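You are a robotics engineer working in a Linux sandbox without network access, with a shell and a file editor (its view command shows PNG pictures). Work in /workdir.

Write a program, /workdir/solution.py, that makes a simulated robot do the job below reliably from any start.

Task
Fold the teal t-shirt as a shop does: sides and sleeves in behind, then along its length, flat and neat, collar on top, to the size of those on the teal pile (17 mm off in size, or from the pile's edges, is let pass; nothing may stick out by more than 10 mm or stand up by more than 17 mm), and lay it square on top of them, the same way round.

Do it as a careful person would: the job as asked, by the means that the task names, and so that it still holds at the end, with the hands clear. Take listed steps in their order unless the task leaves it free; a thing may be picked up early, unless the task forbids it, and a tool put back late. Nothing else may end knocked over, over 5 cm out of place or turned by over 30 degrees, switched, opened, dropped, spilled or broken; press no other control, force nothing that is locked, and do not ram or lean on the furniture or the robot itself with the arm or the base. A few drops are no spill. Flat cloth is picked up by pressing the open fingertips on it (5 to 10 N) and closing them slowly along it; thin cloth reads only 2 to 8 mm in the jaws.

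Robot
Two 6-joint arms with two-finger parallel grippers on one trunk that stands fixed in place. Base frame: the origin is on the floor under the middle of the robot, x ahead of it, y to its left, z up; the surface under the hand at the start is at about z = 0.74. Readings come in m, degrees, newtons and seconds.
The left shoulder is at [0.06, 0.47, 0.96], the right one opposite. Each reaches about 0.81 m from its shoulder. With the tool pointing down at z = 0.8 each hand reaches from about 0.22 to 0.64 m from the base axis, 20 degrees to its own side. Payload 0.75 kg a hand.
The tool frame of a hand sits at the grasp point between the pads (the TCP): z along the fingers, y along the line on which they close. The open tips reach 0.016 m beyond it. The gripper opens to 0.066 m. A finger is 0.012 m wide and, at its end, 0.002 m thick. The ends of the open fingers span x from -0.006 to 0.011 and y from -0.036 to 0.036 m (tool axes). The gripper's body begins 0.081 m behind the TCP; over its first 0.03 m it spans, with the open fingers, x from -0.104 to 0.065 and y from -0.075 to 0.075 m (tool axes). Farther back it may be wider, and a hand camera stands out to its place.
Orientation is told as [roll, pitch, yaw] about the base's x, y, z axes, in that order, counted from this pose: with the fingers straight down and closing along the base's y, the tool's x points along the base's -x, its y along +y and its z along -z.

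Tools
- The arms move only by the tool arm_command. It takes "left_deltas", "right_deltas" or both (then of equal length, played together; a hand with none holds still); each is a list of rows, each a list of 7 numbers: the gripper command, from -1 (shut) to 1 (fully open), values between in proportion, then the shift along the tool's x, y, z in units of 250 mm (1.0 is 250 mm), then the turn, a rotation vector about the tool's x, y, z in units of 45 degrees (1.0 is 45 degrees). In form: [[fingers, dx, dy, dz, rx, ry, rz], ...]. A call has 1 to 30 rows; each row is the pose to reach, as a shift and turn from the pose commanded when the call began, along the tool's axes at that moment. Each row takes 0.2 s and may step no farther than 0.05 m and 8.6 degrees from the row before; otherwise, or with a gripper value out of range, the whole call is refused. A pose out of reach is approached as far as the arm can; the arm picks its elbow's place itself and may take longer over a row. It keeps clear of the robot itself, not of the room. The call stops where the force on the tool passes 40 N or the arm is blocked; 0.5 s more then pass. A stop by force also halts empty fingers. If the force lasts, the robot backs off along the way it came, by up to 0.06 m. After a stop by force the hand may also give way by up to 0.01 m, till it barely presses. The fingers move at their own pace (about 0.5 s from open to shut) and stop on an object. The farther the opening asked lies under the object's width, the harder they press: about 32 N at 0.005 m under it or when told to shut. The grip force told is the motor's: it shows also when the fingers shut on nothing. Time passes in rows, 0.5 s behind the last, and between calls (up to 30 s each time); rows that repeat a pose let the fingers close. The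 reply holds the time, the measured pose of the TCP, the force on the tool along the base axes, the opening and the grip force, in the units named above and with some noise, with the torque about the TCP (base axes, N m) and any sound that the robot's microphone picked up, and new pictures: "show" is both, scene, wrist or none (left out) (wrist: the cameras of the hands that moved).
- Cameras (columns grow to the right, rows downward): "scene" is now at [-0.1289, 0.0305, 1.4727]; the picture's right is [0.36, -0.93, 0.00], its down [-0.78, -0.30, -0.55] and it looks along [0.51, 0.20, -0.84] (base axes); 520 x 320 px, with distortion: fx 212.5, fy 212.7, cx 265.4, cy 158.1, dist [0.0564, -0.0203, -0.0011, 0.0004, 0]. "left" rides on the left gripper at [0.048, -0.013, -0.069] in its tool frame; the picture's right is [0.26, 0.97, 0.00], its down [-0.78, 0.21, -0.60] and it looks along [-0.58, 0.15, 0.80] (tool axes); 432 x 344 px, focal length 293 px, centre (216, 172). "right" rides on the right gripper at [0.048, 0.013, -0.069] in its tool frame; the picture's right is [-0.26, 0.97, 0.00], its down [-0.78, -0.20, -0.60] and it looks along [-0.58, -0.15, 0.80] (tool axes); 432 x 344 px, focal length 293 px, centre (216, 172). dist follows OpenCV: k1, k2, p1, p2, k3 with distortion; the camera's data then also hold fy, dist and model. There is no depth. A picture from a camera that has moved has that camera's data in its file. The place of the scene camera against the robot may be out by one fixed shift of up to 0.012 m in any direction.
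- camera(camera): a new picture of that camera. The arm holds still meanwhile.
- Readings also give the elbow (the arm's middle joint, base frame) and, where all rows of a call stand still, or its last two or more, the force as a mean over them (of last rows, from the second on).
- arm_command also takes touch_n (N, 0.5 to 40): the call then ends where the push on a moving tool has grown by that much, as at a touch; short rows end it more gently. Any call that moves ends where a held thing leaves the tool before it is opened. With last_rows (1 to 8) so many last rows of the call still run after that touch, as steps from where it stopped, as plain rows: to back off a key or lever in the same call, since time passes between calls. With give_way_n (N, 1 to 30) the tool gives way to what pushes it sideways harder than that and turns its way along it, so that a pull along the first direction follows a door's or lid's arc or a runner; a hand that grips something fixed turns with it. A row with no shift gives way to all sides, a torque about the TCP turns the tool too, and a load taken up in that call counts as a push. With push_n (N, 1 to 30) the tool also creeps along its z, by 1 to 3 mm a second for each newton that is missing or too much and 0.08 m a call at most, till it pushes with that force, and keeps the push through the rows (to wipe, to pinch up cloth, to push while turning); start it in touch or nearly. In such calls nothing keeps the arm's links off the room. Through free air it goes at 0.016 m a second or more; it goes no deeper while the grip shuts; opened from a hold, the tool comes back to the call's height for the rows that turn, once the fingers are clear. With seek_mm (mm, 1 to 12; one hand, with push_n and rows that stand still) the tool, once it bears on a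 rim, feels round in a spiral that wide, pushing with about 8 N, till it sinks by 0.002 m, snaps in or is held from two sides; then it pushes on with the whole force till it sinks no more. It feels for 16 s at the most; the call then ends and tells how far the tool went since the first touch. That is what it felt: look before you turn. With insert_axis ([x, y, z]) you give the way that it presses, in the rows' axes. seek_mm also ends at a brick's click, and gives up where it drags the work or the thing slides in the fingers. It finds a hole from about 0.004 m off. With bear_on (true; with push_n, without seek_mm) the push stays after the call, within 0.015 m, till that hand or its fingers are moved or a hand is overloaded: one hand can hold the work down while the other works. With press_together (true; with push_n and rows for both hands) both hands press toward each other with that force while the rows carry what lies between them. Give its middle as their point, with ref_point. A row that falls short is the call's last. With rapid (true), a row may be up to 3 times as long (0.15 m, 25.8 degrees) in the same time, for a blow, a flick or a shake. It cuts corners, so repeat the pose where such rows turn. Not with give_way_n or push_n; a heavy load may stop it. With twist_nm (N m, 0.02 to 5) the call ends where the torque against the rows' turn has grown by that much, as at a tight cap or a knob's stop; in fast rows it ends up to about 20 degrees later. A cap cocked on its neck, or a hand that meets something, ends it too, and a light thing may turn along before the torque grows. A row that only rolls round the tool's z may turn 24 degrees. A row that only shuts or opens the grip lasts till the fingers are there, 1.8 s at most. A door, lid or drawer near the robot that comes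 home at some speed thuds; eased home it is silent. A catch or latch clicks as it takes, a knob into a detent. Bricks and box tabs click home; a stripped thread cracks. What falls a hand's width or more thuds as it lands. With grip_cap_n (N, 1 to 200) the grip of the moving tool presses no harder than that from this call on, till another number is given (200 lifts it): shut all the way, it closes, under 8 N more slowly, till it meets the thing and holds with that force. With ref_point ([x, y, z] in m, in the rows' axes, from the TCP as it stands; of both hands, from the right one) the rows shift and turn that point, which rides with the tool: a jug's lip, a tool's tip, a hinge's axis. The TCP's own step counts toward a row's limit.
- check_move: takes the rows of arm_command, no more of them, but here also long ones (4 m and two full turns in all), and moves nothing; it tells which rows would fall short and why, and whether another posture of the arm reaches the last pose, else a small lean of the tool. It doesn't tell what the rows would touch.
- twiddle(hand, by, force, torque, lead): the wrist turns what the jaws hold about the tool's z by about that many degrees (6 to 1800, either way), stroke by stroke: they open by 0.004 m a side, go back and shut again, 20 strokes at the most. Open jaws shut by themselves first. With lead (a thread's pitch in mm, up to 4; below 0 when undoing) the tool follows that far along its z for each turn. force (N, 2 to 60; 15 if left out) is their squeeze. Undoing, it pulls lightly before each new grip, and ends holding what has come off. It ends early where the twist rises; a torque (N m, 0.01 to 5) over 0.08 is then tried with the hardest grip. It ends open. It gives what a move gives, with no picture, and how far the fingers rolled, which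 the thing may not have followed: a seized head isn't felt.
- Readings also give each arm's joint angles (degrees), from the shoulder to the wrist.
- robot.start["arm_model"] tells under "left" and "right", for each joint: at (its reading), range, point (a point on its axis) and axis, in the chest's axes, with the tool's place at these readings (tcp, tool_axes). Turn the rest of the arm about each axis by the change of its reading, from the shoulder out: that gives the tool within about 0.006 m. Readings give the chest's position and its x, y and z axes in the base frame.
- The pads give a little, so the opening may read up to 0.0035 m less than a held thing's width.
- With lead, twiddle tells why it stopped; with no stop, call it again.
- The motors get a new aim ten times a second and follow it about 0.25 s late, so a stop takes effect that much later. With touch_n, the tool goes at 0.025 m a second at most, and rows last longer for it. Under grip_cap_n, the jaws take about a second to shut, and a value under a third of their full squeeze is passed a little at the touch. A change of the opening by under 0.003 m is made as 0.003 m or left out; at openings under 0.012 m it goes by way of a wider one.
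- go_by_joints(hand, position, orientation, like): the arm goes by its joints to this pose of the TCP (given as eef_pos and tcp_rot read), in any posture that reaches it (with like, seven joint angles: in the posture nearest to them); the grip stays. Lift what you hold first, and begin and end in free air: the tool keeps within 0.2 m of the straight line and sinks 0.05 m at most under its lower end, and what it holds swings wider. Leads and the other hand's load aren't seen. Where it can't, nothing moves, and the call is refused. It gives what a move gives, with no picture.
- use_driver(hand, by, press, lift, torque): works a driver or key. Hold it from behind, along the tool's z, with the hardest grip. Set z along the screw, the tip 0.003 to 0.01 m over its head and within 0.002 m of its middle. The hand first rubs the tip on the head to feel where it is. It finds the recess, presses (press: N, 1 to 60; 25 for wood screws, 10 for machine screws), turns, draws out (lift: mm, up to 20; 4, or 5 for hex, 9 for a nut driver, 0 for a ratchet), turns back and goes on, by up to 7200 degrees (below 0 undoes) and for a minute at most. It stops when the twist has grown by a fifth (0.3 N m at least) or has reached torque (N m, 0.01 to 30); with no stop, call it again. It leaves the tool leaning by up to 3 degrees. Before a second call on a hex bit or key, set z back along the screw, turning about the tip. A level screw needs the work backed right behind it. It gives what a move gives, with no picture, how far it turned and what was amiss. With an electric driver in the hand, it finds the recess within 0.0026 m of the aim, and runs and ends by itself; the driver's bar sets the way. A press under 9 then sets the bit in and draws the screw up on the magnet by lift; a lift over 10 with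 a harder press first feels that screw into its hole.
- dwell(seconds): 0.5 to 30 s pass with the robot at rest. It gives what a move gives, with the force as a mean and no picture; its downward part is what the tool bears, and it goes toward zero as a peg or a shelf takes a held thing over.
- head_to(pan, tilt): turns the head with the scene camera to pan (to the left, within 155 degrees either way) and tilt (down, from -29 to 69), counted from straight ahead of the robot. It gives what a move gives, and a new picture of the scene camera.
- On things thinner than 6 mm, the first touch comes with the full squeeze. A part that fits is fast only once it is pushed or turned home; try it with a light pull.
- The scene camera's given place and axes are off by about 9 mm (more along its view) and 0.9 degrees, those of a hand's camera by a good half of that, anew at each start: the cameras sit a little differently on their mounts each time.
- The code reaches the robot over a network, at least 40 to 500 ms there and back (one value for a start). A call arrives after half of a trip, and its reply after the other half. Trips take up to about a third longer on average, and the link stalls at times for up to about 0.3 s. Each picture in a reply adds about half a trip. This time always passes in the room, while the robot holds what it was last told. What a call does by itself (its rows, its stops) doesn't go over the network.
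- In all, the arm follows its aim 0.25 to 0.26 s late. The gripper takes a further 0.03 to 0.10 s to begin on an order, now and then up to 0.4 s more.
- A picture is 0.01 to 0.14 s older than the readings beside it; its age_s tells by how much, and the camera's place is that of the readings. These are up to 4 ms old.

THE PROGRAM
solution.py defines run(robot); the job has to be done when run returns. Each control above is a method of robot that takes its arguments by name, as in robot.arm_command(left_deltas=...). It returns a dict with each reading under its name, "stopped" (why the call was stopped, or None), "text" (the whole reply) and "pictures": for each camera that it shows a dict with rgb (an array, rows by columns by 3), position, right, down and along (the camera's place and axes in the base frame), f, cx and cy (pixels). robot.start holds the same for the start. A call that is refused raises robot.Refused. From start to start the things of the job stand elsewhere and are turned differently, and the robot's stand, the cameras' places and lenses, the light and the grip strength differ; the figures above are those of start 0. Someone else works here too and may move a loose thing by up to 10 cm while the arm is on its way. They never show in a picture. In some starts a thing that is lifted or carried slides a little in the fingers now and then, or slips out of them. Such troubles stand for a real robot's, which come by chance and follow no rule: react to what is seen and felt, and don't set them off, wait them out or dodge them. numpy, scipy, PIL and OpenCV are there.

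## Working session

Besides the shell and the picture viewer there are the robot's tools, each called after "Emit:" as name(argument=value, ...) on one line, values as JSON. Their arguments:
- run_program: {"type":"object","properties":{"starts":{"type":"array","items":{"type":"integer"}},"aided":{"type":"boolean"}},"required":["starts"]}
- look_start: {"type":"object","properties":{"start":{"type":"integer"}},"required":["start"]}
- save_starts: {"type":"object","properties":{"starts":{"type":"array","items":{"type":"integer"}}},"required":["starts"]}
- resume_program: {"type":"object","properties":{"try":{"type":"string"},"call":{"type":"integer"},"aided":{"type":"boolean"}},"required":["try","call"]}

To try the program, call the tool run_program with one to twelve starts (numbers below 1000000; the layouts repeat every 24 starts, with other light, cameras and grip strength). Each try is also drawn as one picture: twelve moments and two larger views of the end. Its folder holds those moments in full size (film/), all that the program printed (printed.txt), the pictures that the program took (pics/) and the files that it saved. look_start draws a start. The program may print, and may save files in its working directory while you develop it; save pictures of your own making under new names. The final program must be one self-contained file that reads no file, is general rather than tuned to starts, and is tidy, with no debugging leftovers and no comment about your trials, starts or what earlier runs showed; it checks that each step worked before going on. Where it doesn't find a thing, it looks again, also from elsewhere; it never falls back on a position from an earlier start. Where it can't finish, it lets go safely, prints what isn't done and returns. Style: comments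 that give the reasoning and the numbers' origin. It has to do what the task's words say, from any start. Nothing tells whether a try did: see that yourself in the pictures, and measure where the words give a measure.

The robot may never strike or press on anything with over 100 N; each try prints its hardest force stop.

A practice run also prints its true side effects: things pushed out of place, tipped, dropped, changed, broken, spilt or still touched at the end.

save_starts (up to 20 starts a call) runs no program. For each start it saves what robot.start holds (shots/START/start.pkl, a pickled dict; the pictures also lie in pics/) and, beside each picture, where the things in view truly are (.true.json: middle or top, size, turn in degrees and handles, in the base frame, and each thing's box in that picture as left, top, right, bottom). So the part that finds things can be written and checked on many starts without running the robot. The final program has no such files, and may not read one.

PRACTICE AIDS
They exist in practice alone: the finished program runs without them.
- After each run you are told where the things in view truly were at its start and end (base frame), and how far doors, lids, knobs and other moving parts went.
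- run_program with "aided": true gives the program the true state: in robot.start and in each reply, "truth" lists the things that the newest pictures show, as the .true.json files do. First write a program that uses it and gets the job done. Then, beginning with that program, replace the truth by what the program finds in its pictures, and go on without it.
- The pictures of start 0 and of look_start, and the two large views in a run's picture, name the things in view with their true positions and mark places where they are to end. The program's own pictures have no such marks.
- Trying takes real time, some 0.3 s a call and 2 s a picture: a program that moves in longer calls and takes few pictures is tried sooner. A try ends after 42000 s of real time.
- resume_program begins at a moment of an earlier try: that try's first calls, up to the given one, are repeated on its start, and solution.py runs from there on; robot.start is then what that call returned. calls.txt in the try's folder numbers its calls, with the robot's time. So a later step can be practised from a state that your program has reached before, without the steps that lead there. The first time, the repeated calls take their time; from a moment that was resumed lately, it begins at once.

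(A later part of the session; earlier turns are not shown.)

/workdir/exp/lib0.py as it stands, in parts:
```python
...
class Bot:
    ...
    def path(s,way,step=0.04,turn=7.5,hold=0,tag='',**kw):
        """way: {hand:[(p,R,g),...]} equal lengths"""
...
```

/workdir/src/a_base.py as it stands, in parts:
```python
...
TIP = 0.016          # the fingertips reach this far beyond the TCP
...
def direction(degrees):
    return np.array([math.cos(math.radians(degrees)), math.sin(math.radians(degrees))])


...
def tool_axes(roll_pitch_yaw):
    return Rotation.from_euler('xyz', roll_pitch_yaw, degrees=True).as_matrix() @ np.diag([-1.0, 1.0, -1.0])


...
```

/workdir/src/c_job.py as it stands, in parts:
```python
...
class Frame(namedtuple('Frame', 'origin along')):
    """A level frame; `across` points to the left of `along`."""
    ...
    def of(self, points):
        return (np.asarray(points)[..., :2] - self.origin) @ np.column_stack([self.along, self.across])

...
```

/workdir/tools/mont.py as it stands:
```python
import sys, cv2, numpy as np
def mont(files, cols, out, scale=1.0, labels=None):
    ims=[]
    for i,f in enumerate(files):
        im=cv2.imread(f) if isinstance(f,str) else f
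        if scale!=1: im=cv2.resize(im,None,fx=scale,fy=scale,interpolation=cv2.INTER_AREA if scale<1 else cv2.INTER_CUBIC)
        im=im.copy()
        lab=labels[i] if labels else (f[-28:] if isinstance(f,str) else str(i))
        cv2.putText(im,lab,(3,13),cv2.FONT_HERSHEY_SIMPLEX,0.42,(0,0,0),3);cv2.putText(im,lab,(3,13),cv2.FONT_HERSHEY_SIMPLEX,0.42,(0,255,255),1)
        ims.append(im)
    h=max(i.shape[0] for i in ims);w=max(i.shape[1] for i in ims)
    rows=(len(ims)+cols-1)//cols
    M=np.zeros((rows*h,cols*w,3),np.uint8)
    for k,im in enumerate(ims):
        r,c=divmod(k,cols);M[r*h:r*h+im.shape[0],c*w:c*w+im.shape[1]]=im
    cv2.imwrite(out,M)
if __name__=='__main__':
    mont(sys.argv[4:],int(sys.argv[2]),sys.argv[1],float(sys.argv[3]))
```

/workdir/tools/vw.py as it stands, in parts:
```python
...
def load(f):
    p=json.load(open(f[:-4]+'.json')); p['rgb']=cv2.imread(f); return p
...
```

```bash
cd /workdir && sed -n 331,800p src/c_job.py; cat src/z_dev.py; cat exp/p2.py
```

```text
        """Presses the fingertips on the shirt and slides them through the stations; the table is slippery."""
        def raised(station):
            return {h: reaching(h, p.tip + 0.09 * UP, p.axes, gap=p.gap) for h, p in station.items()}
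        done = (self.arms.move(raised(stations[0]), stations[0])
                and self.arms.move(*[stations[0]] * 9, *stations[1:], stations[-1], step=step, push_n=push, show='both'))
        self.stand_back(raised({h: self.arms.aim[h] for h in stations[0]}), hands=tuple(stations[0]))
        return done

    def body_frame(self, outline):
        """The frame of the crosswise shirt, from its far side seam, with the origin at the collar; and its length."""
        hem = farthest(outline, direction(-45))
        point, normal = edge(outline, np.array([1.0, 0.0]), hem + [0, 0.11], 0.09)
        frame = Frame(point - HALF_BODY * normal, -left_of(normal))
        ends = frame.of(outline)[:, 0]
        return Frame(frame.at(ends.min(), 0), frame.along), np.ptp(ends)

    def smooth(self):
        """Pulls out the pleat that hanging leaves at the armpit, and brings the far sleeve within reach."""
        frame, length = self.body_frame(self.shirt())
        goal = Frame(np.array([0.365, 0.36]), direction(-90))

        def pressed(frame, length):
            return {'left': Pose(over(frame.at(0.055, 0.01), 0.014), pitched(-50), 0.0),
                    'right': Pose(over(frame.at(length - 0.06, 0.01), 0.014), pitched(50), 0.0)}
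        self.press([pressed(frame, length), pressed(goal, SHIRT_LENGTH + P['pull'])], 6, 0.015)

    def half_folded(self):
        """Whether the shirt lies flat on its face, with a straight fold near the robot and the far sleeve out."""
        outline = self.shirt()
        frame, length = self.body_frame(outline)
        cuff = frame.of(farthest(outline, unit(frame.across - 0.35 * frame.along)))
        fold = frame.rim(outline, -1, np.arange(0.06, 0.41, 0.02))
        say('HALF', length, cuff, np.round(1000 * fold[::2]), printed_area(self.view('scene'), outline, 0.005))
        return (abs(length - SHIRT_LENGTH) < 0.02 and np.linalg.norm(cuff - (0.105, 0.245)) < 0.035
                and 0.07 < fold.min() and fold.max() < 0.115 and printed_area(self.view('scene'), outline, 0.005) < 0.001)

    def fold_first_side(self):
        """Gets from the heap to a shirt that lies crosswise on its face with its near side folded in.

        A shirt that comes to lie badly is hung up anew by its far side, which also turns it over.
        """
        lying = 'heap'
        for _ in range(8):
            try:
                if lying == 'heap':
                    self.attempt(self.spread)
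                    self.attempt(self.pinch_open_side, 2)
                else:
                    self.attempt(lambda: self.pinch(self.far_corners()))
                    self.carry({h: reaching(h, self.arms.tip(h) + [-0.03, 0, 0.12], self.arms.aim[h].axes) for h in HANDS})
                lying = 'heap'
                self.lay_crosswise()
                self.fold_near_side()
                self.smooth()
                lying = 'crosswise'
                if self.half_folded():
                    return
            except Trouble as trouble:
                say('MISHAP', trouble)
                lying = 'heap'
                self.put_down()
        raise Trouble('the shirt does not come to lie flat')

    def near_fold_frame(self):
        outline = self.shirt()
        middle = (outline.min(0) + outline.max(0)) / 2
        point, normal = edge(outline, np.array([-1.0, 0.0]), middle, 0.18)
        return outline, Frame(point - normal * PILE_WIDTH / 2, left_of(normal))

    def far_corners(self):
        outline, frame = self.near_fold_frame()
        along, across = frame.along, frame.across
        to_cuff, to_hem = unit(across - 0.35 * along), unit(across + along)
        hem_part = outline[frame.of(outline)[:, 0] > 0.1]
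        return {'left': Corner(farthest(outline, to_cuff), to_cuff, -0.006 * to_cuff, to_cuff, heading(along) + 20, roll=3,
                               opening=0.034, thickest=0.0045),
                'right': Corner(farthest(hem_part, to_hem), to_hem, -0.007 * across - 0.014 * along, across, heading(along), roll=2)}

    def fold_far_side(self):
        """Folds the far side and its sleeve in, so that a strip as wide as the pile is left."""
        self.pinch(self.far_corners())
        _, frame = self.near_fold_frame()
        along, across, yaw = frame.along, frame.across, heading(frame.along)
        (cuff_along, cuff), (hem_along, hem) = (frame.of(self.arms.tip(hand)) for hand in HANDS)
        # The strip tapers a little, so that its hem half will lie hidden under its collar half.
        cuff_end, hem_fold = 2 * P['fold'] - cuff, P['hemfold']
        hem_end = 2 * hem_fold - hem

        def sides(at_cuff, at_hem, twist, lean):
            return {'left': reaching('left', over(frame.at(cuff_along, at_cuff[0]), at_cuff[1]),
                                     leaned(pitched(yaw + twist), -across, lean)),
                    'right': reaching('right', over(frame.at(hem_along, at_hem[0]), at_hem[1]), leaned(pitched(yaw + lean / 2), -across, lean))}
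        self.carry(sides((cuff - 0.04, 0.055), (hem - 0.012, 0.035), 15, 0), sides((hem_fold, 0.11), (hem_fold + 0.005, 0.072), 0, 0),
                   sides((cuff_end + 0.06, 0.08), (hem_end + 0.025, 0.058), -5, 8), step=0.035)
        self.carry(self.against_trail(sides((cuff_end, 0.022), (hem_end, 0.015), -6, 16)), step=0.03, show='both')
        self.let_go(left=-P['fsweep'] * unit(across + 0.3 * along), right=-0.02 * across)

    def rectangle(self, along, reach, height=0.006):
        """The folded shirt's frame, length and width; along is roughly its long direction."""
        outline = self.shirt(height)
        middle = outline.mean(0)
        (left, left_normal), (right, right_normal) = (edge(outline, side * left_of(along), middle, reach) for side in (1, -1))
        frame = Frame((left + right) / 2, -left_of(unit(left_normal - right_normal)))
        ends = frame.of(outline)[:, 0]
        return (Frame(frame.at((ends.min() + ends.max()) / 2, 0), frame.along), np.ptp(ends),
                (left - right) @ frame.across)

    def fold_length(self):
        """Lays the hem half over the sleeves, so that they stay in when the shirt is turned over."""
        outline = self.shirt()
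        frame, length, width = self.rectangle(direction(-90), 0.17)
        # The left hand reaches only the near corner, and only aslant; pitched, it also clears the right one.
        yaw = {hand: heading(frame.along) + 90 - 35 * SIDE[hand] for hand in HANDS}
        corners = {}
        for hand, pitch in zip(HANDS, (26, 0)):
            aside = -SIDE[hand] * frame.across
            corners[hand] = Corner(farthest(outline, unit(frame.along + aside)), unit(frame.along + aside),
                                   -P['bite'] * frame.along - P['lat'] * aside, direction(yaw[hand] - 90), yaw[hand], pitch, roll=P['hemroll'])
        places = self.pinch(corners, via=[{h: Pose(over(c.place + [0, 0.1 * SIDE[h]], 0.16), pitched(c.yaw, c.pitch)) for h, c in corners.items()}])
        left, right = (frame.of(self.arms.tip(hand)) for hand in HANDS)
        start, (askew, half) = (left + right) / 2, (right - left) / 2
        bite = np.mean([frame.of(place)[0] for place in places.values()]) - start[0] + 0.019
        say('GRIPS', left, right, length, width, bite)

        def hem(frame, along, height, slope, lean):
            """The grip that is nearer the hem's edge leads in the cloth's own direction, or the strip would hang askew."""
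            ahead, up = askew * direction(slope)
            return {h: reaching(h, over(frame.at(along - SIDE[h] * ahead, -SIDE[h] * (half + 0.003)), height - SIDE[h] * up),
                                leaned(pitched(yaw[h], pitch), -SIDE[h] * frame.along, turn))
                    for h, pitch, turn in zip(HANDS, (P['lpitch'], 0), lean)}
        # The hands share too little room for the whole fold, so they first draw the strip toward them.
        frame = Frame(frame.at(*start), frame.along)
        self.carry(hem(frame, 0.02, 0.1, 50, (8, 0)), step=0.035)
        self.carry(self.against_trail(hem(frame, frame.origin[1] + P['back'], 0.225, 75, (18, 0))), step=0.035, show='both')
        outline = self.shirt()
        tips = frame.at(frame.of(outline)[:, 0].min(), 0)
        point, normal = edge(outline, -frame.across, tips + 0.1 * frame.along, 0.06)
        collar = Frame(point - normal * width / 2, left_of(normal))
        collar = Frame(collar.at(collar.of(outline)[:, 0].min(), 0), collar.along)
        along = collar.along
        say('COLLAR', short(collar), [collar.of(self.arms.tip(h)) for h in HANDS])
        self.carry(hem(collar, P['short'] + bite + 0.17, 0.22, 90, (12, 0)), hem(collar, P['short'] + bite + 0.05, 0.095, 120, (4, 0)), step=0.04, show='both')
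        self.carry(self.against_trail(hem(collar, P['short'] + bite, 0.032, 170, (0, 0))), step=0.03, show='both')
        say('END', [collar.of(self.arms.tip(h)) for h in HANDS], [self.arms.tip(h)[2] for h in HANDS])
        self.let_go(left=-P['sweep'] * along, right=-P['sweep'] * along)

    def slide(self, way, height, push, hands=HANDS, behind=0.0, skew=0, part=0.012):
        """Presses shut fingers on a thing and slides it through the frames of way.

        Two hands stand side by side, this far behind its middle and askew by this angle. They lean
        apart, so pressing brings their tips together; parting them by as much keeps cloth taut.
        """
        frames = [a.toward(b, share) for a, b in zip(way, way[1:]) for share in np.arange(0, 1, 0.2)] + [way[-1]]
        pair = len(hands) - 1
        stations = []
        for i, frame in enumerate(frames):
            yaw, half = heading(frame.along) + skew, 0.065 + part * min(1, i / 2)
            stations.append({h: reaching(h, over(frame.at(-behind, 0) + pair * SIDE[h] * half * direction(yaw + 90), height),
                                         pitched(yaw), 18 * pair, 0.0) for h in hands})
        return self.press(stations, push, 0.03)

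    def make_room(self):
        """Slides the pile aside where it stands in the way of the hem."""
        overlap = pile_corners(self.pile)[:, 1].max() + 0.22
        if overlap > 0:
            goal = Frame(self.pile.origin - [0, overlap + 0.015], self.pile.along)
            self.slide([self.pile, goal], PILE_HEIGHT + 0.012, 10, ('right',))
            self.find_pile(goal.origin)

    def packet(self, along):
        return self.rectangle(along, 0.08, 0.015)

    def stage(self):
        """Turns the folded shirt's collar end toward the robot; it lags the fingers by a twelfth of the turn."""
        shirt = self.packet(direction(-90))[0]
        for _ in range(3):
            lag = shirt.turn_to(STAGE) / 12
            self.slide([shirt, STAGE.moved(0, 0, lag)], 0.03, 4, skew=min(40, 6 * lag))
            shirt = self.packet(STAGE.along)[0]
            if shirt.near(STAGE, 0.03, 10):
                return
        raise Trouble('the folded shirt does not slide')

    def fetch_pile(self):
        """Slides the pile onto the bench: one hand brings it within reach of both, and both turn it."""
        for _ in range(4):
            if self.pile.origin[1] < BENCH.origin[1] - 0.03:
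                way = [Frame(BENCH.origin + [0, aside], self.pile.along) for aside in (-0.1, 0.005) if BENCH.origin[1] + aside > self.pile.origin[1]]
                self.slide([self.pile, *way], PILE_HEIGHT + 0.012, 10, ('right',))
            else:
                self.slide([self.pile, BENCH], PILE_HEIGHT + 0.02, 6, part=0.006)
            self.find_pile(BENCH.origin)
            if self.pile.near(BENCH, 0.02, 7):
                return
        raise Trouble('the pile does not slide')

    def turn_onto_pile(self):
        """Takes the folded shirt by both ends of its crease, lets it hang and lays it face up on the pile."""
        arms, pile = self.arms, self.pile
        shirt, length, _ = self.packet(STAGE.along)

        def holding(frame, along, half, height, lean=0):
            yaw = heading(frame.along)
            return {h: reaching(h, over(frame.at(along, half * SIDE[h]), height),
                                leaned(pitched(yaw + (90 - lean / 2) * SIDE[h], -14), -frame.along, lean)) for h in HANDS}

        def crease_ends(frame, along, height):
            outward = np.sign(along) * frame.along
            return {h: Corner(frame.at(along, 0.09 * SIDE[h]), unit(SIDE[h] * frame.across + outward),
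                              -0.008 * outward - 0.02 * SIDE[h] * frame.across, outward, heading(frame.along) + 90 * SIDE[h],
                              pitch=-14, roll=4, opening=0.045, height=height, shape='rounded') for h in HANDS}
        # The pile's corners are looked at from where the hands will let go, so the arms' own errors cancel.
        arms.move(holding(pile, -0.1, 0.12, 0.22), *[holding(pile, -0.1, 0.075, 0.125)] * 2, show='wrist')
        ends = [self.corner_close_up(hand, corner) for hand, corner in crease_ends(pile, -PILE_LENGTH / 2, 0.052).items()]
        if any(end is None for end in ends):
            raise Trouble('the pile is not where it was seen')
        goal = Frame((ends[0] + ends[1]) / 2, pile.along)
        say('GOAL', short(goal), short(Frame(pile.at(-PILE_LENGTH / 2, 0), pile.along)))
        self.pinch(crease_ends(shirt, length / 2 - 0.008, 0.015), hover=0.075,
                   via=[holding(pile, -0.05, 0.075, 0.17), holding(shirt, 0.1, 0.075, 0.16)])
        left, right = (arms.tip(hand)[:2] for hand in HANDS)
        start, half = Frame((left + right) / 2, -left_of(unit(left - right))), np.linalg.norm(left - right) / 2

        def at(along, height, lean=0):
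            return holding(goal, P['end'] + along, half + 0.002, PILE_HEIGHT + height, lean)
        self.carry(holding(start, 0, half, 0.08), holding(start, 0.01, half + 0.002, 0.3), at(P['out'], 0.255), step=0.04, show='both')
        tell(self, 'hang')
        self.carry(at(P['out'] - 0.015, 0.21, 4), at(0.16, 0.15, 8), at(0.06, 0.08, 12), step=0.04, show='both')
        tell(self, 'mid')
        self.carry(self.against_trail(at(0, 0.024, P['lean'])), step=0.025, show='both')
        tell(self, 'down')
        self.let_go(left=-0.02 * goal.along, right=-0.02 * goal.along)
        tell(self, 'laid')
        top = self.folded(PILE_HEIGHT + 0.018, pile.origin)
        self.laid = Frame(top.of(pile.origin), direction(top.turn_to(pile)))

    def shove(self, hand, goal):
        """Pushes the pile's lowest shirt toward goal with both open fingertips; False if no side can be reached.

        Pressing on top would slide the folded shirt off; pushed from below, it rides along.
        """
        pile = self.pile
        way = goal.origin - pile.origin
        side = max((-90, 0, 90), key=lambda side: way @ direction(heading(pile.toward(goal, 0.5).along) + side))
        depth, breadth = (PILE_WIDTH / 2, PILE_LENGTH / 2) if side else (PILE_LENGTH / 2, PILE_WIDTH / 2)
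        ahead = way @ direction(heading(pile.toward(goal, 0.5).along) + side)
        if ahead < 0.008:
            return False
        # It follows the fingers up to 25 degrees askew and round a bend of 0.13 m radius.
        stroke = min(ahead, 0.25)
        turn = np.clip(pile.turn_to(goal) * stroke / ahead, *np.degrees([-stroke / 0.13, stroke / 0.13]))
        push = Frame(pile.origin, direction(heading(pile.along) + side + turn / 2))
        skew = np.clip(push.of(goal.origin)[1] / ahead, -0.47, 0.47)
        end = Frame(push.at(stroke, skew * stroke), direction(heading(pile.along) + turn))
        # The line of the push has to pass the middle by the bend's curvature times (0.1 m) squared.
        offset = np.clip(-depth * skew - 0.01 * math.radians(turn) / stroke, 0.045 - breadth, breadth - 0.045)

        def station(share, clear=0.0, height=0.017):
            frame = pile.toward(end, share)
            yaw = heading(frame.along) + side
            return {hand: Pose(over(Frame(frame.origin, direction(yaw)).at(-depth - clear, offset), height), pitched(yaw, 24), OPEN)}
        for pose in (station(0, 0.03)[hand], station(1)[hand]):
            if (slack(hand, pose.tip, pose.axes) < 0 or abs(twist(hand, pose)) > 165
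                    or np.linalg.norm((pose.tip - SHOULDER[hand])[:2]) < 0.22):
                say('NO WAY', side, pose.tip, slack(hand, pose.tip, pose.axes), twist(hand, pose))
                return False
        done = self.arms.move({hand: reaching(hand, *station(0, 0.03, 0.15)[hand][:2])}, station(0, 0.03, 0.045))
        # The fingertips have to stay clear of the table and below the second shirt, so the sag is taken out every 4 cm.
        for target in (station(0, 0.03, 0.028), station(0, 0.015), *map(station, np.linspace(0, 1, 2 + int(stroke / 0.04))[1:])):
            done = done and self.arms.move(self.against_trail(target), step=0.02, turn=5)
        last = self.arms.aim[hand]
        back = np.append(-0.03 * direction(heading(end.along) + side), 0.005)
        self.stand_back(*({hand: last._replace(tip=last.tip + back + rise * UP)} for rise in (0, 0.15)), hands=(hand,))
        self.find_pile(end.origin)
        say('SHOVE', side, short(end), short(self.pile))
        return done

    def return_pile(self):
        """Pushes the pile back to its place."""
        for _ in range(6):
            if np.linalg.norm(self.home.origin - self.pile.origin) < 0.012 or not self.shove('right', self.home):
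                break
        if np.linalg.norm(self.home.origin - self.pile.origin) > 0.04 or abs(self.pile.turn_to(self.home)) > 25:
            raise Trouble('the pile is not back in its place')

# ======================= development harness (not part of the final program)
import inspect, pickle, time, os
LOGF = open('log.txt', 'w')
def say(*a): print(*[np.round(x, 4).tolist() if isinstance(x, np.ndarray) else x for x in a], file=LOGF, flush=True)
def things(r):
    t = r.get('truth'); return (t['things'] if isinstance(t, dict) else t) or []
def true_shirt(r):
    t = [x for x in things(r) if x['name'] == 'teal t-shirt']; return t[0] if t else None
def variant(batch):
    for k in range(100):
        try: os.close(os.open(f'/tmp/variant_{batch}_{k}', os.O_CREAT | os.O_EXCL)); return k
        except FileExistsError: pass
class Tap:
    def __init__(s, robot):
        s.r = robot; s.start = robot.start; s.Refused = robot.Refused; s.t0 = time.time(); s.log = [('start', dict(robot.start), None)]; s.notes = []
    def __getattr__(s, name):
        def call(**kw):
            f = inspect.currentframe().f_back; names = []; arms = None
            while f and f.f_code.co_name not in ('run', 'core_run'):
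                if f.f_code.co_name == 'move': arms = f.f_locals.get('self'); rows = f.f_locals['rows']; last = f.f_locals['last']
                elif not f.f_code.co_name.startswith(('<', 'wrapped')): names.append(f.f_code.co_name)
                f = f.f_back
            r = getattr(s.r, name)(**kw)
            hs = [h for h in HANDS if h + '_deltas' in kw]
            tag = '.'.join(names[::-1]) + ('!' if 'push_n' in kw else '') + ' ' + ('both' if len(hs) == 2 else hs[0] if hs else name)
            s.log.append((tag, dict(r), {h: tuple(rows[h][last]) for h in hs} if arms else None))
            say(f"[{len(s.log)-1}] {tag} t={r.get('time_s')} real={time.time()-s.t0:.0f}", r.get('stopped') or '', [l for l in r['text'].split('\n') if 'reach' in l or 'sound' in l] or '')
            for h in hs:
                R = tool_axes(r[h + '_tcp_rot']); tip = np.array(r[h + '_eef_pos']) + TIP * R[:, 2]
                m = min(slack(h, p.tip, p.axes) for p in rows[h][1:])
                say('    ', h, 'tip', tip, r[h + '_tcp_rot'], 'err', np.round(1000 * (tip - rows[h][last].tip)).astype(int), 'F', r[h + '_contact_force'], 'gap', r[h + '_finger_gap'], f'!!slack {m:.3f}' if m < -0.002 else '', f"!!j7 {r[h+'_joint angles'][6]}" if abs(r[h+'_joint angles'][6])>168 else '')
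            t = true_shirt(r)
            if t: say('     shirt', t['own_corners'], t['neck'], t['top_z'])
            return r
        return call
    def save(s): pickle.dump(s.log, open('log.pkl', 'wb'))

import glob
def resumed(robot,run):
    for d in glob.glob(f'/workdir/runs/{run}_start*'):
        if f"t={robot.start['time_s']} " not in open(d+'/log.txt').read(): continue
        for i,(t,r,c) in enumerate(pickle.load(open(d+'/log.pkl','rb'))):
            if r['time_s']==robot.start['time_s'] and np.allclose(r['left_eef_pos'],robot.start['left_eef_pos'],atol=0.0006) and np.allclose(r['right_eef_pos'],robot.start['right_eef_pos'],atol=0.0006):
                j=Job(robot); j.correction,p=pickle.load(open(d+'/state.pkl','rb')); j.pile=Frame(*p)
                pickle.dump((j.correction,tuple(j.pile)),open('state.pkl','wb'))
                if c: j.arms.aim.update({h:Pose(*p) for h,p in c.items()})
                j.arms.reading=r
                return j,int(d.split('start')[-1]),t
def tell(j,tag=''):
    r=j.arms.reading; T=true_shirt(r); p=[x for x in things(r) if x['name'].startswith('fold') and x['centre'][2]>0.785]
    if T and p:
        f=Frame(np.array(p[0]['centre'][:2]),direction(p[0]['yaw']+90)); c=np.array(T['corners'])
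        say('TELL',tag,p[0]['centre'],p[0]['yaw'],np.round(1000*np.c_[f.of(c),c[:,2]-0.802]).astype(int).tolist(),T['top_z'])
def slabs(j,tag):
    S=sorted([x for x in things(j.arms.reading) if x['name'].startswith('fold')],key=lambda x:-x['centre'][2])
    say('SLABS',tag,[(x['centre'][0],x['centre'][1],x['yaw']+90) for x in S])
def scan(j,place,height=0.02,back=True):
    axes = pitched(bearing('right', place) - 150, -37)
    camera = axes @ np.array([0.048, 0.013, -0.069 - TIP]); side=np.append(axes[:2,1],0)
    for k in (-1,1):
        st={'right': Pose(over(place, height + 0.33) - camera+0.04*k*side+0.03*np.append(unit(axes[:2,0]),0)*-1, axes, OPEN)}
        j.arms.move(st,st,st,show='wrist')
    if back: j.stand_back()
def _spy(name):
    f=getattr(Job,name)
    def wrapped(self,*a,**k):
        r=f(self,*a,**k); say('  >',name,*[x for x in a if isinstance(x,str)],*([a[1].place] if name=='corner_close_up' else []),'->',short(r)); return r
    setattr(Job,name,wrapped)
def short(r):
    if isinstance(r,Frame): return f"F({r.origin[0]:.3f},{r.origin[1]:.3f},{heading(r.along):.1f})"
    if isinstance(r,tuple): return ' '.join(short(x) for x in r)
    return str(np.round(r,4)) if isinstance(r,(float,np.ndarray)) else str(r)
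for n in ('corner_close_up','rectangle','body_frame','folded'): _spy(n)
def run(robot):
    t=Tap(robot)
    try: job(t)
    except Trouble as e: say('TROUBLE',e); print('TROUBLE',e)
    finally: t.save()
P=dict(span=0.285,span2=0.305,pull=0.025,fold=0.08,hemfold=0.073,fsweep=0.03,bite=0.010,lat=0.014,lpitch=26,back=0.195,short=0.028,sweep=0.03,hemroll=7,end=0.012,out=0.225,lean=15)
def job(robot):
    j=Job(robot); say('variant',0,P)
    j.calibrate(); j.find_pile(); j.home=j.pile
    pickle.dump((j.correction,tuple(j.pile)),open('state.pkl','wb'))
    j.make_room(); j.fold_first_side(); j.attempt(j.fold_far_side)
    j.look_down(Frame(np.array([0.365,0.12]),direction(0)),0.0); j.stand_back()
    j.attempt(j.fold_length); j.stage(); j.look_down(STAGE,0.02); j.stand_back()
    j.find_pile(j.pile.origin); j.fetch_pile(); slabs(j,'fetched'); j.look_down(j.pile,0.06); j.stand_back()
    j.attempt(j.turn_onto_pile); slabs(j,'laid'); j.look_down(j.pile,0.06); j.stand_back()
    j.return_pile(); slabs(j,'home'); tell(j,'end')
```

```bash
cd /workdir && cat tools/lg.sh; for s in 120 134 135 121 131 136 138; do echo "== $s"; grep -E "SHOVE|SLABS|NO WAY|TROUBLE|TELL (laid|end)" runs/064_start$s/log.txt; done
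```

```text
#!/bin/bash
# lg.sh RUN regex : compact log of calls whose tag matches
awk -v pat="$2" '/^\[/{on=($0~pat)} on||/^[A-Z]/||/^  >/{print}' /workdir/runs/$1*/log.txt | sed -e 's/job\.//' -e 's/ real=[0-9]*//' -e 's/np.float64//g' -e 's/array//g' | cut -c1-170
== 120
SLABS fetched [(0.376, -0.197, -3.0), (0.381, -0.206, -2.0)]
TELL laid [0.376, -0.197, 0.792] -93.0 [[-116, -85, 19], [61, -104, 13], [91, 101, 4], [-118, 75, 22]] 0.846
SLABS laid [(0.376, -0.197, -3.0), (0.381, -0.206, -2.0)]
SHOVE -90 F(0.450,-0.390,-3.4) F(0.410,-0.374,-15.6)
SHOVE 0 F(0.450,-0.390,-3.4) F(0.393,-0.394,-32.8)
TROUBLE the pile is not back in its place
== 134
SLABS fetched [(0.378, -0.195, -7.0), (0.382, -0.208, -7.0)]
TELL laid [0.378, -0.195, 0.792] -97.0 [[-115, -78, 27], [84, -70, 8], [93, 99, 8], [-123, 87, 18]] 0.851
SLABS laid [(0.378, -0.195, -7.0), (0.382, -0.208, -7.0)]
SHOVE -90 F(0.415,-0.464,-29.7) F(0.369,-0.442,-58.5)
SHOVE 0 F(0.478,-0.497,-30.6) F(0.369,-0.442,-58.5)
TROUBLE the pile is not back in its place
== 135
SLABS fetched [(0.383, -0.19, -5.0), (0.386, -0.201, -5.0)]
TELL laid [0.383, -0.19, 0.792] -95.0 [[-111, -82, 25], [81, -87, 11], [89, 88, 1], [-113, 83, 24]] 0.84
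SLABS laid [(0.383, -0.19, -5.0), (0.386, -0.201, -5.0)]
SHOVE -90 F(0.447,-0.453,-17.2) F(0.372,-0.435,-51.7)
TROUBLE the pile is not back in its place
== 121
SLABS fetched [(0.378, -0.193, -1.0), (0.384, -0.2, 0.0)]
TELL laid [0.378, -0.193, 0.792] -91.0 [[-135, 69, 30], [-112, -85, 17], [75, -83, 9], [89, 88, 10]] 0.842
SLABS laid [(0.378, -0.193, -1.0), (0.384, -0.2, 0.0)]
SHOVE -90 F(0.483,-0.442,-0.7) F(0.431,-0.426,-23.3)
TROUBLE the pile is not back in its place
== 131
SLABS fetched [(0.378, -0.204, 5.0), (0.384, -0.202, 7.0)]
TELL laid [0.378, -0.204, 0.792] -85.0 [[-115, 81, 11], [-112, -93, 25], [82, -96, 1], [102, 70, 10]] 0.837
SLABS laid [(0.378, -0.204, 5.0), (0.384, -0.202, 7.0)]
SHOVE -90 F(0.354,-0.383,8.2) F(0.375,-0.383,7.5)
SLABS home [(0.375, -0.38, 8.0), (0.382, -0.376, 9.0), (0.375, -0.298, 5.0)]
TELL end [0.375, -0.38, 0.792] -82.0 [[-115, 82, 12], [-114, -93, 24], [81, -97, 0], [103, 68, 9]] 0.837
== 136
SLABS fetched [(0.381, -0.184, -6.0)]
TELL laid [0.381, -0.184, 0.792] -96.0 [[-115, -85, 26], [90, -78, 10], [96, 91, 8], [-116, 85, 33]] 0.84
SLABS laid [(0.381, -0.184, -6.0)]
SHOVE -90 F(0.427,-0.454,-26.6) F(0.399,-0.436,-33.4)
SHOVE 0 F(0.465,-0.541,-32.4) F(0.485,-0.515,-15.1)
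SHOVE -90 F(0.463,-0.543,-30.2) F(0.466,-0.550,-38.8)
SLABS home [(0.461, -0.548, -37.0), (0.457, -0.55, -36.0), (0.454, -0.535, -37.0)]
TELL end [0.461, -0.548, 0.792] -127.0 [[-117, -84, 25], [90, -79, 9], [98, 89, 8], [-116, 87, 33]] 0.84
== 138
SLABS fetched [(0.373, -0.193, 0.0), (0.38, -0.199, 2.0)]
TELL laid [0.373, -0.193, 0.792] -90.0 [[-107, -92, 24], [84, -106, 2], [98, 88, 7], [-106, 83, 17]] 0.837
SLABS laid [(0.373, -0.193, 0.0), (0.38, -0.199, 2.0)]
SHOVE -90 F(0.412,-0.443,0.1) F(0.403,-0.448,-10.7)
SHOVE -90 F(0.424,-0.528,-0.3) F(0.421,-0.534,-3.4)
SLABS home [(0.415, -0.524, -3.0), (0.419, -0.53, -1.0), (0.424, -0.525, -2.0)]
TELL end [0.415, -0.524, 0.792] -93.0 [[-108, -93, 24], [83, -109, 2], [99, 85, 7], [-105, 82, 17]] 0.837
```

```bash
cd /workdir && tools/lg.sh 064_start120 shove | cut -c1-220 | head -120; ls exp | tr '\n' ' '; ls runs | tail -30 | tr '\n' ' '
```

```text
  > folded -> F(0.450,-0.390,-3.4)
  > corner_close_up left [0.3644, 0.176] -> [0.3673 0.1734]
  > corner_close_up right [0.388, -0.0333] -> [ 0.3995 -0.0332]
  > corner_close_up left [0.2533, -0.155] -> [ 0.2539 -0.1595]
  > corner_close_up right [0.555, -0.1005] -> [ 0.5581 -0.0971]
  > body_frame -> F(0.386,0.255,-95.5) 0.4313
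  > body_frame -> F(0.354,0.335,-88.8) 0.442
HALF 0.442027154600082 [0.1192, 0.2433] [97.0, 94.0, 89.0, 84.0, 89.0, 91.0, 94.0, 99.0, 104.0] 0.0
  > corner_close_up left [0.5996, 0.22] -> [0.599 0.216]
  > corner_close_up right [0.5225, -0.0945] -> [ 0.526  -0.0955]
  > rectangle -> F(0.357,0.111,-90.4) 0.4388 0.1685
  > corner_close_up left [0.2726, -0.0974] -> [ 0.2684 -0.0992]
  > corner_close_up right [0.4377, -0.0974] -> [ 0.4415 -0.0944]
GRIPS [0.2066, -0.0723] [0.1922, 0.071] 0.4387917755138272 0.16845261439989226 0.02736077843132224
COLLAR F(0.339,0.078,-83.4) [([ 0.26752746, -0.08628719]), ([0.27609827, 0.05311623])]
END [([ 0.05043353, -0.07285139]), ([0.06517538, 0.07529122])] [(0.7798586574458527), (0.7693125344232397)]
  > rectangle -> F(0.358,-0.034,-80.4) 0.2222 0.19
  > rectangle -> F(0.363,0.085,-18.4) 0.2308 0.1866
  > folded -> F(0.450,-0.391,-3.7)
  > folded -> F(0.376,-0.194,-1.9)
SLABS fetched [(0.376, -0.197, -3.0), (0.381, -0.206, -2.0)]
  > rectangle -> F(0.363,0.085,-18.4) 0.2302 0.1868
  > corner_close_up left [0.2647, -0.1003] -> [ 0.2677 -0.111 ]
  > corner_close_up right [0.2587, -0.2802] -> [ 0.2632 -0.2767]
GOAL F(0.265,-0.194,-1.9) F(0.262,-0.190,-1.9)
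  > corner_close_up left [0.4925, 0.137] -> [0.4933 0.1354]
  > corner_close_up right [0.4358, -0.0338] -> [ 0.4355 -0.0387]
TELL hang [0.376, -0.197, 0.792] -93.0 [[67, -55, 80], [136, -79, 202], [162, 97, 64], [92, 110, 94]] 1.073
TELL mid [0.376, -0.197, 0.792] -93.0 [[-40, 93, 39], [-49, -89, 57], [105, -91, 5], [114, 104, -23]] 0.9
TELL down [0.376, -0.197, 0.792] -93.0 [[-102, -88, 19], [59, -104, 14], [90, 101, 8], [-96, 88, 17]] 0.846
TELL laid [0.376, -0.197, 0.792] -93.0 [[-116, -85, 19], [61, -104, 13], [91, 101, 4], [-118, 75, 22]] 0.846
  > folded -> F(0.394,-0.191,0.2)
SLABS laid [(0.376, -0.197, -3.0), (0.381, -0.206, -2.0)]
[74] return_pile.shove right t=229.1  
     right tip [0.3433, -0.0696, 0.7806] [-0.2, -24.5, -91.8] err [2, -1, -4] F [-0.7, 1.1, 0.6] gap 0.066  
     shirt [[0.442, -0.142, 0.807], [0.412, -0.26, 0.818], [0.42, -0.199, 0.828], [0.422, -0.23, 0.805]] [0.476, -0.19, 0.804] 0.846
[75] return_pile.shove right t=230.1  
     right tip [0.3422, -0.0704, 0.7674] [-0.2, -24.4, -92.0] err [3, -3, -4] F [1.8, 0.5, 0.0] gap 0.066  
     shirt [[0.442, -0.142, 0.807], [0.412, -0.26, 0.818], [0.42, -0.199, 0.828], [0.422, -0.23, 0.805]] [0.476, -0.19, 0.804] 0.846
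[76] return_pile.shove right t=230.9  
     right tip [0.3333, -0.0851, 0.744] [-1.3, -25.7, -91.2] err [-4, -5, -17] F [2.7, 3.6, -0.9] gap 0.066  
     shirt [[0.442, -0.142, 0.807], [0.412, -0.26, 0.818], [0.42, -0.199, 0.828], [0.422, -0.23, 0.805]] [0.476, -0.19, 0.804] 0.846
[77] return_pile.shove right t=232.1  
     right tip [0.3537, -0.1359, 0.7593] [-1.0, -25.2, -91.8] err [-5, -3, -13] F [2.9, 3.3, -0.9] gap 0.066  
     shirt [[0.452, -0.187, 0.805], [0.41, -0.3, 0.818], [0.425, -0.24, 0.827], [0.423, -0.27, 0.805]] [0.482, -0.237, 0.804] 0.846
[78] return_pile.shove right t=233.3  
     right tip [0.3682, -0.1686, 0.7611] [-0.7, -24.3, -92.0] err [-7, 5, -8] F [1.7, 4.6, 4.1] gap 0.066  
     shirt [[0.463, -0.224, 0.805], [0.415, -0.335, 0.818], [0.433, -0.275, 0.827], [0.429, -0.306, 0.805]] [0.49, -0.276, 0.804] 0.846
[79] return_pile.shove right t=234.6  
     right tip [0.3865, -0.2084, 0.7625] [-0.3, -23.3, -92.3] err [-6, 12, -1] F [0.4, 5.4, 10.6] gap 0.066  
     shirt [[0.473, -0.275, 0.806], [0.417, -0.381, 0.818], [0.439, -0.323, 0.827], [0.433, -0.354, 0.805]] [0.496, -0.329, 0.804] 0.846
[80] return_pile.shove right t=235.8  
     right tip [0.403, -0.2489, 0.763] [0.5, -22.8, -92.8] err [-3, 16, 5] F [-0.7, 6.3, 15.4] gap 0.066  
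     shirt [[0.476, -0.333, 0.806], [0.406, -0.431, 0.818], [0.436, -0.376, 0.827], [0.426, -0.405, 0.805]] [0.492, -0.39, 0.804] 0.846
[81] return_pile.shove right t=237.0  
     right tip [0.418, -0.2848, 0.7635] [1.3, -22.4, -92.8] err [-1, 23, 11] F [-2.3, 9.6, 22.3] gap 0.066  
     shirt [[0.475, -0.385, 0.806], [0.391, -0.471, 0.818], [0.429, -0.422, 0.827], [0.414, -0.449, 0.805]] [0.483, -0.444, 0.804] 0.845
[82] return_pile.shove.stand_back right t=241.5  
     right tip [0.2976, -0.4506, 1.1097] [0.5, -23.9, 19.2] err [-2, -1, -10] F [-0.2, 1.7, -1.5] gap 0.066  
     shirt [[0.475, -0.385, 0.806], [0.391, -0.472, 0.818], [0.428, -0.422, 0.827], [0.415, -0.449, 0.805]] [0.483, -0.443, 0.804] 0.846
  > folded -> F(0.428,-0.375,-13.5)
SHOVE -90 F(0.450,-0.390,-3.4) F(0.410,-0.374,-15.6)
[83] return_pile.shove right t=244.0  
     right tip [0.2647, -0.3556, 0.7869] [0.4, -24.1, -16.5] err [0, 4, 2] F [0.3, 0.6, 0.8] gap 0.066  
     shirt [[0.474, -0.385, 0.806], [0.389, -0.472, 0.818], [0.425, -0.422, 0.827], [0.414, -0.45, 0.805]] [0.479, -0.444, 0.804] 0.843
[84] return_pile.shove right t=244.8  ["right hand out of reach, approached as far as the arm can: row 1 (row 1: the arm would meet the robot's body; short by 0.01 m and 
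     right tip [0.2644, -0.3566, 0.7757] [0.3, -24.1, -15.7] err [0, 7, 9] F [0.0, 0.4, 1.5] gap 0.066  
     shirt [[0.474, -0.385, 0.806], [0.389, -0.472, 0.818], [0.425, -0.422, 0.827], [0.414, -0.45, 0.805]] [0.479, -0.444, 0.804] 0.843
[85] return_pile.shove.stand_back right t=245.7  ["right hand out of reach, approached as far as the arm can: row 1 (row 1: the arm would meet the robot's body; short by 
     right tip [0.2643, -0.3567, 0.7755] [0.3, -24.1, -15.6] err [-36, 93, -345] F [0.0, 0.3, 1.5] gap 0.066  
     shirt [[0.474, -0.385, 0.806], [0.389, -0.472, 0.818], [0.425, -0.422, 0.827], [0.414, -0.45, 0.805]] [0.479, -0.444, 0.804] 0.843
[86] return_pile.shove.stand_back.free right t=246.9  
     right tip [0.2506, -0.3626, 0.8743] [-0.9, -23.7, -15.7] err [-2, -9, -9] F [-0.9, -0.2, -1.1] gap 0.066  
     shirt [[0.474, -0.385, 0.806], [0.389, -0.472, 0.818], [0.426, -0.422, 0.827], [0.414, -0.45, 0.805]] [0.479, -0.444, 0.804] 0.843
[87] return_pile.shove.stand_back.free go_by_joints t=249.2  
     shirt [[0.474, -0.385, 0.806], [0.389, -0.472, 0.818], [0.426, -0.422, 0.827], [0.414, -0.45, 0.805]] [0.479, -0.444, 0.804] 0.843
[88] return_pile.shove.stand_back right t=250.0  
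     right tip [0.2984, -0.4501, 1.111] [0.7, -23.6, 19.4] err [-2, 0, -9] F [0.2, -0.6, -0.7] gap 0.066  
     shirt [[0.474, -0.385, 0.806], [0.389, -0.472, 0.818], [0.426, -0.422, 0.827], [0.414, -0.45, 0.805]] [0.479, -0.444, 0.804] 0.843
  > folded -> F(0.410,-0.400,-30.7)
SHOVE 0 F(0.450,-0.390,-3.4) F(0.393,-0.394,-32.8)
TROUBLE the pile is not back in its place
c1.py c2.py e1.py e2.py e3.py e4.py e5.py e6.py e7.py e8.py e9.py f1.py f2.py f3.py f4.py g1.py g2.py h1.py h2.py h3.py h4.py k1.py k2.py k3.py lib0.py lib1.py lib2.py m1.py n1.py n2.py n3.py n4.py n5.py p1.py p2.py params.txt t1.py t2.py t3.py 046_start7 047_start4 048_start7 049_start4 050_start4 051_start4 052_start7 053_start7 054_start7 055_start7 056_start4 057_start7 058_start7 059_start7 060_start7 061_start7 062_start7 063_start7 064_start120 064_start121 064_start123 064_start125 064_start128 064_start131 064_start134 064_start135 064_start136 064_start137 064_start138 064_start139 
```

```bash
cd /workdir && cat tools/core.py | head -40; cat > tools/u1.py <<'E'
import sys,pickle,glob,numpy as np
sys.path.insert(0,'/workdir/tools')
from core import *
for run in sys.argv[1:]:
  for d in sorted(glob.glob(f'/workdir/runs/{run}*')):
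    L=pickle.load(open(d+'/log.pkl','rb')); print('==',d)
    for i,(tag,r,c) in enumerate(L):
        if 'shove' not in tag or 'stand_back' in tag: continue
        t=r.get('truth'); t=(t['things'] if isinstance(t,dict) else t) or []
        S=sorted([x for x in t if x['name'].startswith('fold')],key=lambda x:-x['centre'][2])
        if not S: continue
        f=Frame(np.array(S[0]['centre'][:2]),direction(S[0]['yaw']+90))
        R=tool_axes(r['right_tcp_rot']); tip=np.array(r['right_eef_pos'])+TIP*R[:,2]
        fs=[tip+s*0.034*R[:,1] for s in (1,-1)]
        print(i,[(x['centre'][0],x['centre'][1],x['yaw']+90) for x in S],'fing',[np.round(1000*np.r_[f.of(p),p[2]-0.74]).astype(int).tolist() for p in fs],'yaw',r['right_tcp_rot'][2],r['right_contact_force'])
E
python3 tools/u1.py 064_start135 064_start131 064_start138 064_start136 | cut -c1-200
```

```text
import glob,pickle,numpy as np,cv2,sys
sys.path.insert(0,'/workdir/tools')
from mont import mont
for f in sorted(glob.glob('/workdir/src/[a-y]_*.py')): exec(compile(open(f).read(),f,'exec'))
def logs(run,starts=None):
    for d in sorted(glob.glob(f'/workdir/runs/{run}_start*'),key=lambda d:int(d.split('start')[-1])):
        s=int(d.split('start')[-1])
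        if starts and s not in starts: continue
        try: yield s,pickle.load(open(d+'/log.pkl','rb'))
        except FileNotFoundError: pass
def things(r):
    t = r.get('truth'); return (t['things'] if isinstance(t, dict) else t) or []
def true_shirt(r):
    t = [x for x in things(r) if x['name'] == 'teal t-shirt']; return t[0] if t else None
def true_pile(L):
    for _,r,_ in L:
        for x in things(r):
            if x['name'].startswith('folded') and x['centre'][2]>0.785: return x
def pose_of(r,h):
    R=tool_axes(r[h+'_tcp_rot']); return Pose(np.array(r[h+'_eef_pos'])+TIP*R[:,2],R)
np.set_printoptions(precision=4,suppress=True,linewidth=200)
== /workdir/runs/064_start135
82 [(0.383, -0.19, -5.0), (0.386, -0.201, -5.0), (0.392, -0.197, -7.0)] fing [[-3, 127, 36], [-71, 128, 36]] yaw -95.3 [-1.0, -1.4, 0.5]
83 [(0.383, -0.19, -5.0), (0.386, -0.201, -5.0), (0.392, -0.197, -7.0)] fing [[-3, 128, 28], [-71, 128, 28]] yaw -95.3 [-1.2, -1.9, 0.9]
84 [(0.383, -0.19, -5.0), (0.386, -0.201, -5.0), (0.392, -0.197, -7.0)] fing [[-9, 115, 6], [-77, 115, 6]] yaw -94.4 [2.2, 4.2, 0.2]
85 [(0.382, -0.22, -8.0), (0.384, -0.233, -7.0), (0.39, -0.23, -10.0)] fing [[4, 94, 17], [-64, 92, 18]] yaw -96.4 [2.2, 4.2, -1.0]
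86 [(0.382, -0.252, -13.0), (0.383, -0.264, -13.0), (0.389, -0.257, -15.0)] fing [[4, 94, 20], [-63, 89, 21]] yaw -97.9 [1.3, 5.4, 3.2]
87 [(0.388, -0.292, -17.0), (0.388, -0.296, -18.0), (0.394, -0.29, -21.0)] fing [[8, 98, 21], [-59, 90, 21]] yaw -99.6 [0.4, 3.8, 6.3]
88 [(0.387, -0.334, -24.0), (0.386, -0.333, -25.0), (0.392, -0.326, -27.0)] fing [[9, 105, 22], [-57, 90, 22]] yaw -101.5 [0.7, 6.3, 10.4]
89 [(0.383, -0.365, -30.0), (0.381, -0.362, -32.0), (0.387, -0.356, -35.0)] fing [[10, 114, 23], [-55, 94, 23]] yaw -102.8 [-0.4, 7.5, 18.9]
90 [(0.376, -0.4, -39.0), (0.373, -0.397, -41.0), (0.38, -0.391, -44.0)] fing [[8, 124, 25], [-54, 95, 23]] yaw -104.0 [-3.5, 13.5, 25.9]
91 [(0.372, -0.438, -49.0), (0.369, -0.435, -51.0), (0.378, -0.429, -54.0)] fing [[4, 137, 26], [-52, 99, 24]] yaw -105.5 [1.2, -2.9, 4.4]
== /workdir/runs/064_start131
87 [(0.378, -0.204, 5.0), (0.384, -0.202, 7.0), (0.389, -0.196, 5.0)] fing [[57, 125, 44], [-11, 125, 45]] yaw -84.3 [0.1, 0.1, 1.0]
88 [(0.378, -0.204, 5.0), (0.384, -0.202, 7.0), (0.389, -0.196, 5.0)] fing [[55, 126, 27], [-13, 126, 27]] yaw -84.3 [0.4, 0.5, 0.8]
89 [(0.378, -0.204, 5.0), (0.384, -0.202, 7.0), (0.389, -0.196, 5.0)] fing [[48, 116, 3], [-20, 114, 4]] yaw -83.1 [2.4, 3.6, -0.7]
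90 [(0.38, -0.235, 2.0), (0.386, -0.235, 4.0), (0.392, -0.231, 2.0)] fing [[44, 97, 18], [-24, 92, 19]] yaw -83.4 [1.4, 3.6, 0.1]
91 [(0.377, -0.268, 4.0), (0.384, -0.266, 5.0), (0.389, -0.258, 2.0)] fing [[44, 97, 21], [-24, 93, 21]] yaw -82.9 [2.6, 3.4, 1.8]
92 [(0.376, -0.301, 5.0), (0.383, -0.299, 6.0), (0.387, -0.282, 2.0)] fing [[41, 97, 24], [-27, 93, 23]] yaw -81.8 [1.2, 5.7, 5.7]
93 [(0.377, -0.349, 4.0), (0.383, -0.347, 6.0), (0.385, -0.302, 2.0)] fing [[40, 98, 24], [-28, 93, 22]] yaw -82.5 [3.4, 3.6, 12.7]
94 [(0.379, -0.383, 5.0), (0.385, -0.379, 6.0), (0.385, -0.303, 2.0)] fing [[37, 98, 25], [-31, 94, 22]] yaw -82.1 [8.6, 2.5, 17.9]
== /workdir/runs/064_start138
79 [(0.373, -0.193, 0.0), (0.38, -0.199, 2.0), (0.383, -0.195, -1.0)] fing [[23, 122, 42], [-45, 120, 43]] yaw -88.4 [-0.2, 0.4, 0.6]
80 [(0.373, -0.193, 0.0), (0.38, -0.199, 2.0), (0.383, -0.195, -1.0)] fing [[21, 119, 23], [-47, 118, 24]] yaw -88.4 [-1.5, -4.0, 0.4]
81 [(0.373, -0.193, 0.0), (0.38, -0.199, 2.0), (0.383, -0.195, -1.0)] fing [[17, 112, 4], [-51, 109, 6]] yaw -87.5 [2.4, 4.2, -1.4]
82 [(0.378, -0.221, -2.0), (0.382, -0.228, 0.0), (0.387, -0.224, -2.0)] fing [[20, 91, 17], [-48, 87, 18]] yaw -88.2 [1.7, 4.2, -1.2]
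83 [(0.384, -0.259, -2.0), (0.389, -0.265, 0.0), (0.393, -0.261, -2.0)] fing [[20, 92, 18], [-48, 88, 19]] yaw -88.5 [1.0, 3.7, 0.9]
84 [(0.39, -0.296, -2.0), (0.395, -0.301, 0.0), (0.399, -0.297, -2.0)] fing [[19, 92, 17], [-49, 88, 18]] yaw -88.6 [1.1, 4.1, -0.6]
85 [(0.394, -0.329, -2.0), (0.4, -0.334, 1.0), (0.404, -0.329, -1.0)] fing [[19, 92, 18], [-49, 88, 19]] yaw -88.7 [1.6, 4.2, 1.9]
86 [(0.401, -0.366, -2.0), (0.407, -0.37, 0.0), (0.411, -0.365, -1.0)] fing [[20, 92, 19], [-48, 88, 19]] yaw -88.8 [0.1, 3.6, 4.9]
87 [(0.401, -0.405, -7.0), (0.404, -0.413, -4.0), (0.409, -0.408, -6.0)] fing [[18, 97, 19], [-50, 87, 19]] yaw -89.2 [-0.3, 5.2, 6.4]
88 [(0.397, -0.442, -12.0), (0.4, -0.454, -10.0), (0.406, -0.447, -11.0)] fing [[17, 104, 19], [-49, 88, 19]] yaw -89.4 [1.7, 4.7, 9.4]
90 [(0.397, -0.442, -12.0), (0.4, -0.454, -9.0), (0.405, -0.447, -11.0)] fing [[-22, 121, 44], [-90, 119, 44]] yaw -100.1 [0.3, 1.0, 0.7]
91 [(0.397, -0.442, -12.0), (0.4, -0.454, -9.0), (0.405, -0.447, -11.0)] fing [[-21, 120, 27], [-89, 118, 27]] yaw -100.0 [0.5, 0.7, 0.3]
92 [(0.397, -0.442, -12.0), (0.4, -0.454, -9.0), (0.405, -0.447, -11.0)] fing [[-20, 106, 17], [-88, 103, 17]] yaw -100.1 [0.3, 1.4, 1.4]
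93 [(0.403, -0.48, -9.0), (0.406, -0.489, -7.0), (0.411, -0.485, -8.0)] fing [[-21, 93, 15], [-89, 88, 15]] yaw -94.6 [1.2, 5.5, 3.2]
94 [(0.415, -0.524, -4.0), (0.419, -0.529, -1.0), (0.424, -0.525, -2.0)] fing [[-20, 90, 17], [-88, 85, 17]] yaw -89.6 [0.5, 4.4, 3.5]
== /workdir/runs/064_start136
77 [(0.381, -0.184, -6.0), (0.383, -0.195, -5.0), (0.389, -0.192, -7.0)] fing [[4, 123, 38], [-64, 121, 39]] yaw -94.9 [-2.4, -3.7, 0.4]
78 [(0.381, -0.184, -6.0), (0.383, -0.195, -5.0), (0.389, -0.192, -7.0)] fing [[4, 124, 15], [-64, 123, 14]] yaw -95.7 [3.1, 3.8, -2.2]
79 [(0.381, -0.184, -6.0), (0.383, -0.195, -5.0), (0.389, -0.192, -7.0)] fing [[1, 117, 27], [-67, 117, 27]] yaw -95.2 [-1.8, -3.3, 0.4]
80 [(0.382, -0.215, -8.0), (0.384, -0.226, -6.0), (0.39, -0.223, -9.0)] fing [[9, 90, 8], [-59, 90, 8]] yaw -97.3 [3.1, 3.0, -2.0]
81 [(0.385, -0.25, -11.0), (0.387, -0.265, -10.0), (0.393, -0.258, -12.0)] fing [[16, 89, 17], [-52, 89, 18]] yaw -100.8 [2.5, 3.7, -0.9]
82 [(0.392, -0.287, -15.0), (0.393, -0.299, -13.0), (0.399, -0.293, -14.0)] fing [[14, 89, 19], [-54, 88, 19]] yaw -103.7 [2.1, 5.0, 0.7]
83 [(0.397, -0.323, -18.0), (0.397, -0.332, -16.0), (0.404, -0.326, -18.0)] fing [[17, 89, 19], [-51, 87, 20]] yaw -106.5 [0.8, 4.0, 4.1]
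84 [(0.399, -0.372, -25.0), (0.398, -0.376, -23.0), (0.405, -0.371, -23.0)] fing [[16, 96, 15], [-51, 91, 15]] yaw -110.2 [2.0, 1.4, 0.0]
85 [(0.396, -0.406, -26.0), (0.394, -0.41, -24.0), (0.401, -0.404, -25.0)] fing [[25, 94, 11], [-43, 92, 12]] yaw -113.3 [2.3, 1.6, -0.5]
86 [(0.394, -0.435, -32.0), (0.391, -0.438, -30.0), (0.398, -0.433, -31.0)] fing [[33, 97, 16], [-35, 91, 17]] yaw -116.2 [1.4, 2.5, -0.2]
89 [(0.394, -0.435, -32.0), (0.391, -0.438, -30.0), (0.398, -0.433, -31.0)] fing [[-137, 90, 43], [-139, 22, 42]] yaw -33.7 [-0.1, 0.7, -0.4]
90 [(0.394, -0.435, -32.0), (0.391, -0.438, -30.0), (0.398, -0.433, -31.0)] fing [[-137, 90, 28], [-139, 22, 28]] yaw -33.7 [0.3, -0.9, 0.3]
91 [(0.394, -0.435, -32.0), (0.391, -0.438, -30.0), (0.398, -0.433, -31.0)] fing [[-126, 87, 15], [-127, 19, 15]] yaw -33.3 [-1.1, 0.7, 0.2]
92 [(0.425, -0.459, -28.0), (0.423, -0.461, -26.0), (0.424, -0.453, -27.0)] fing [[-107, 84, 17], [-113, 16, 16]] yaw -32.9 [-1.9, 2.5, 1.9]
93 [(0.455, -0.486, -24.0), (0.454, -0.49, -22.0), (0.45, -0.477, -23.0)] fing [[-104, 83, 20], [-114, 16, 19]] yaw -32.2 [-3.3, 3.8, 7.3]
94 [(0.481, -0.509, -19.0), (0.481, -0.517, -17.0), (0.473, -0.502, -18.0)] fing [[-100, 83, 23], [-113, 16, 21]] yaw -30.9 [-8.9, 10.3, 21.3]
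96 [(0.482, -0.512, -15.0), (0.482, -0.523, -13.0), (0.473, -0.51, -14.0)] fing [[107, 124, 41], [39, 124, 42]] yaw -104.7 [0.8, -0.4, 0.6]
97 [(0.482, -0.512, -15.0), (0.482, -0.523, -13.0), (0.473, -0.51, -14.0)] fing [[106, 124, 26], [38, 124, 27]] yaw -104.5 [-1.0, 0.1, 0.3]
98 [(0.482, -0.512, -15.0), (0.482, -0.523, -13.0), (0.473, -0.51, -14.0)] fing [[105, 105, 9], [37, 105, 11]] yaw -104.8 [2.8, -0.5, -0.5]
99 [(0.461, -0.548, -37.0), (0.457, -0.55, -36.0), (0.454, -0.535, -37.0)] fing [[87, 110, 9], [20, 102, 11]] yaw -118.8 [-1.3, -0.2, -0.4]
```

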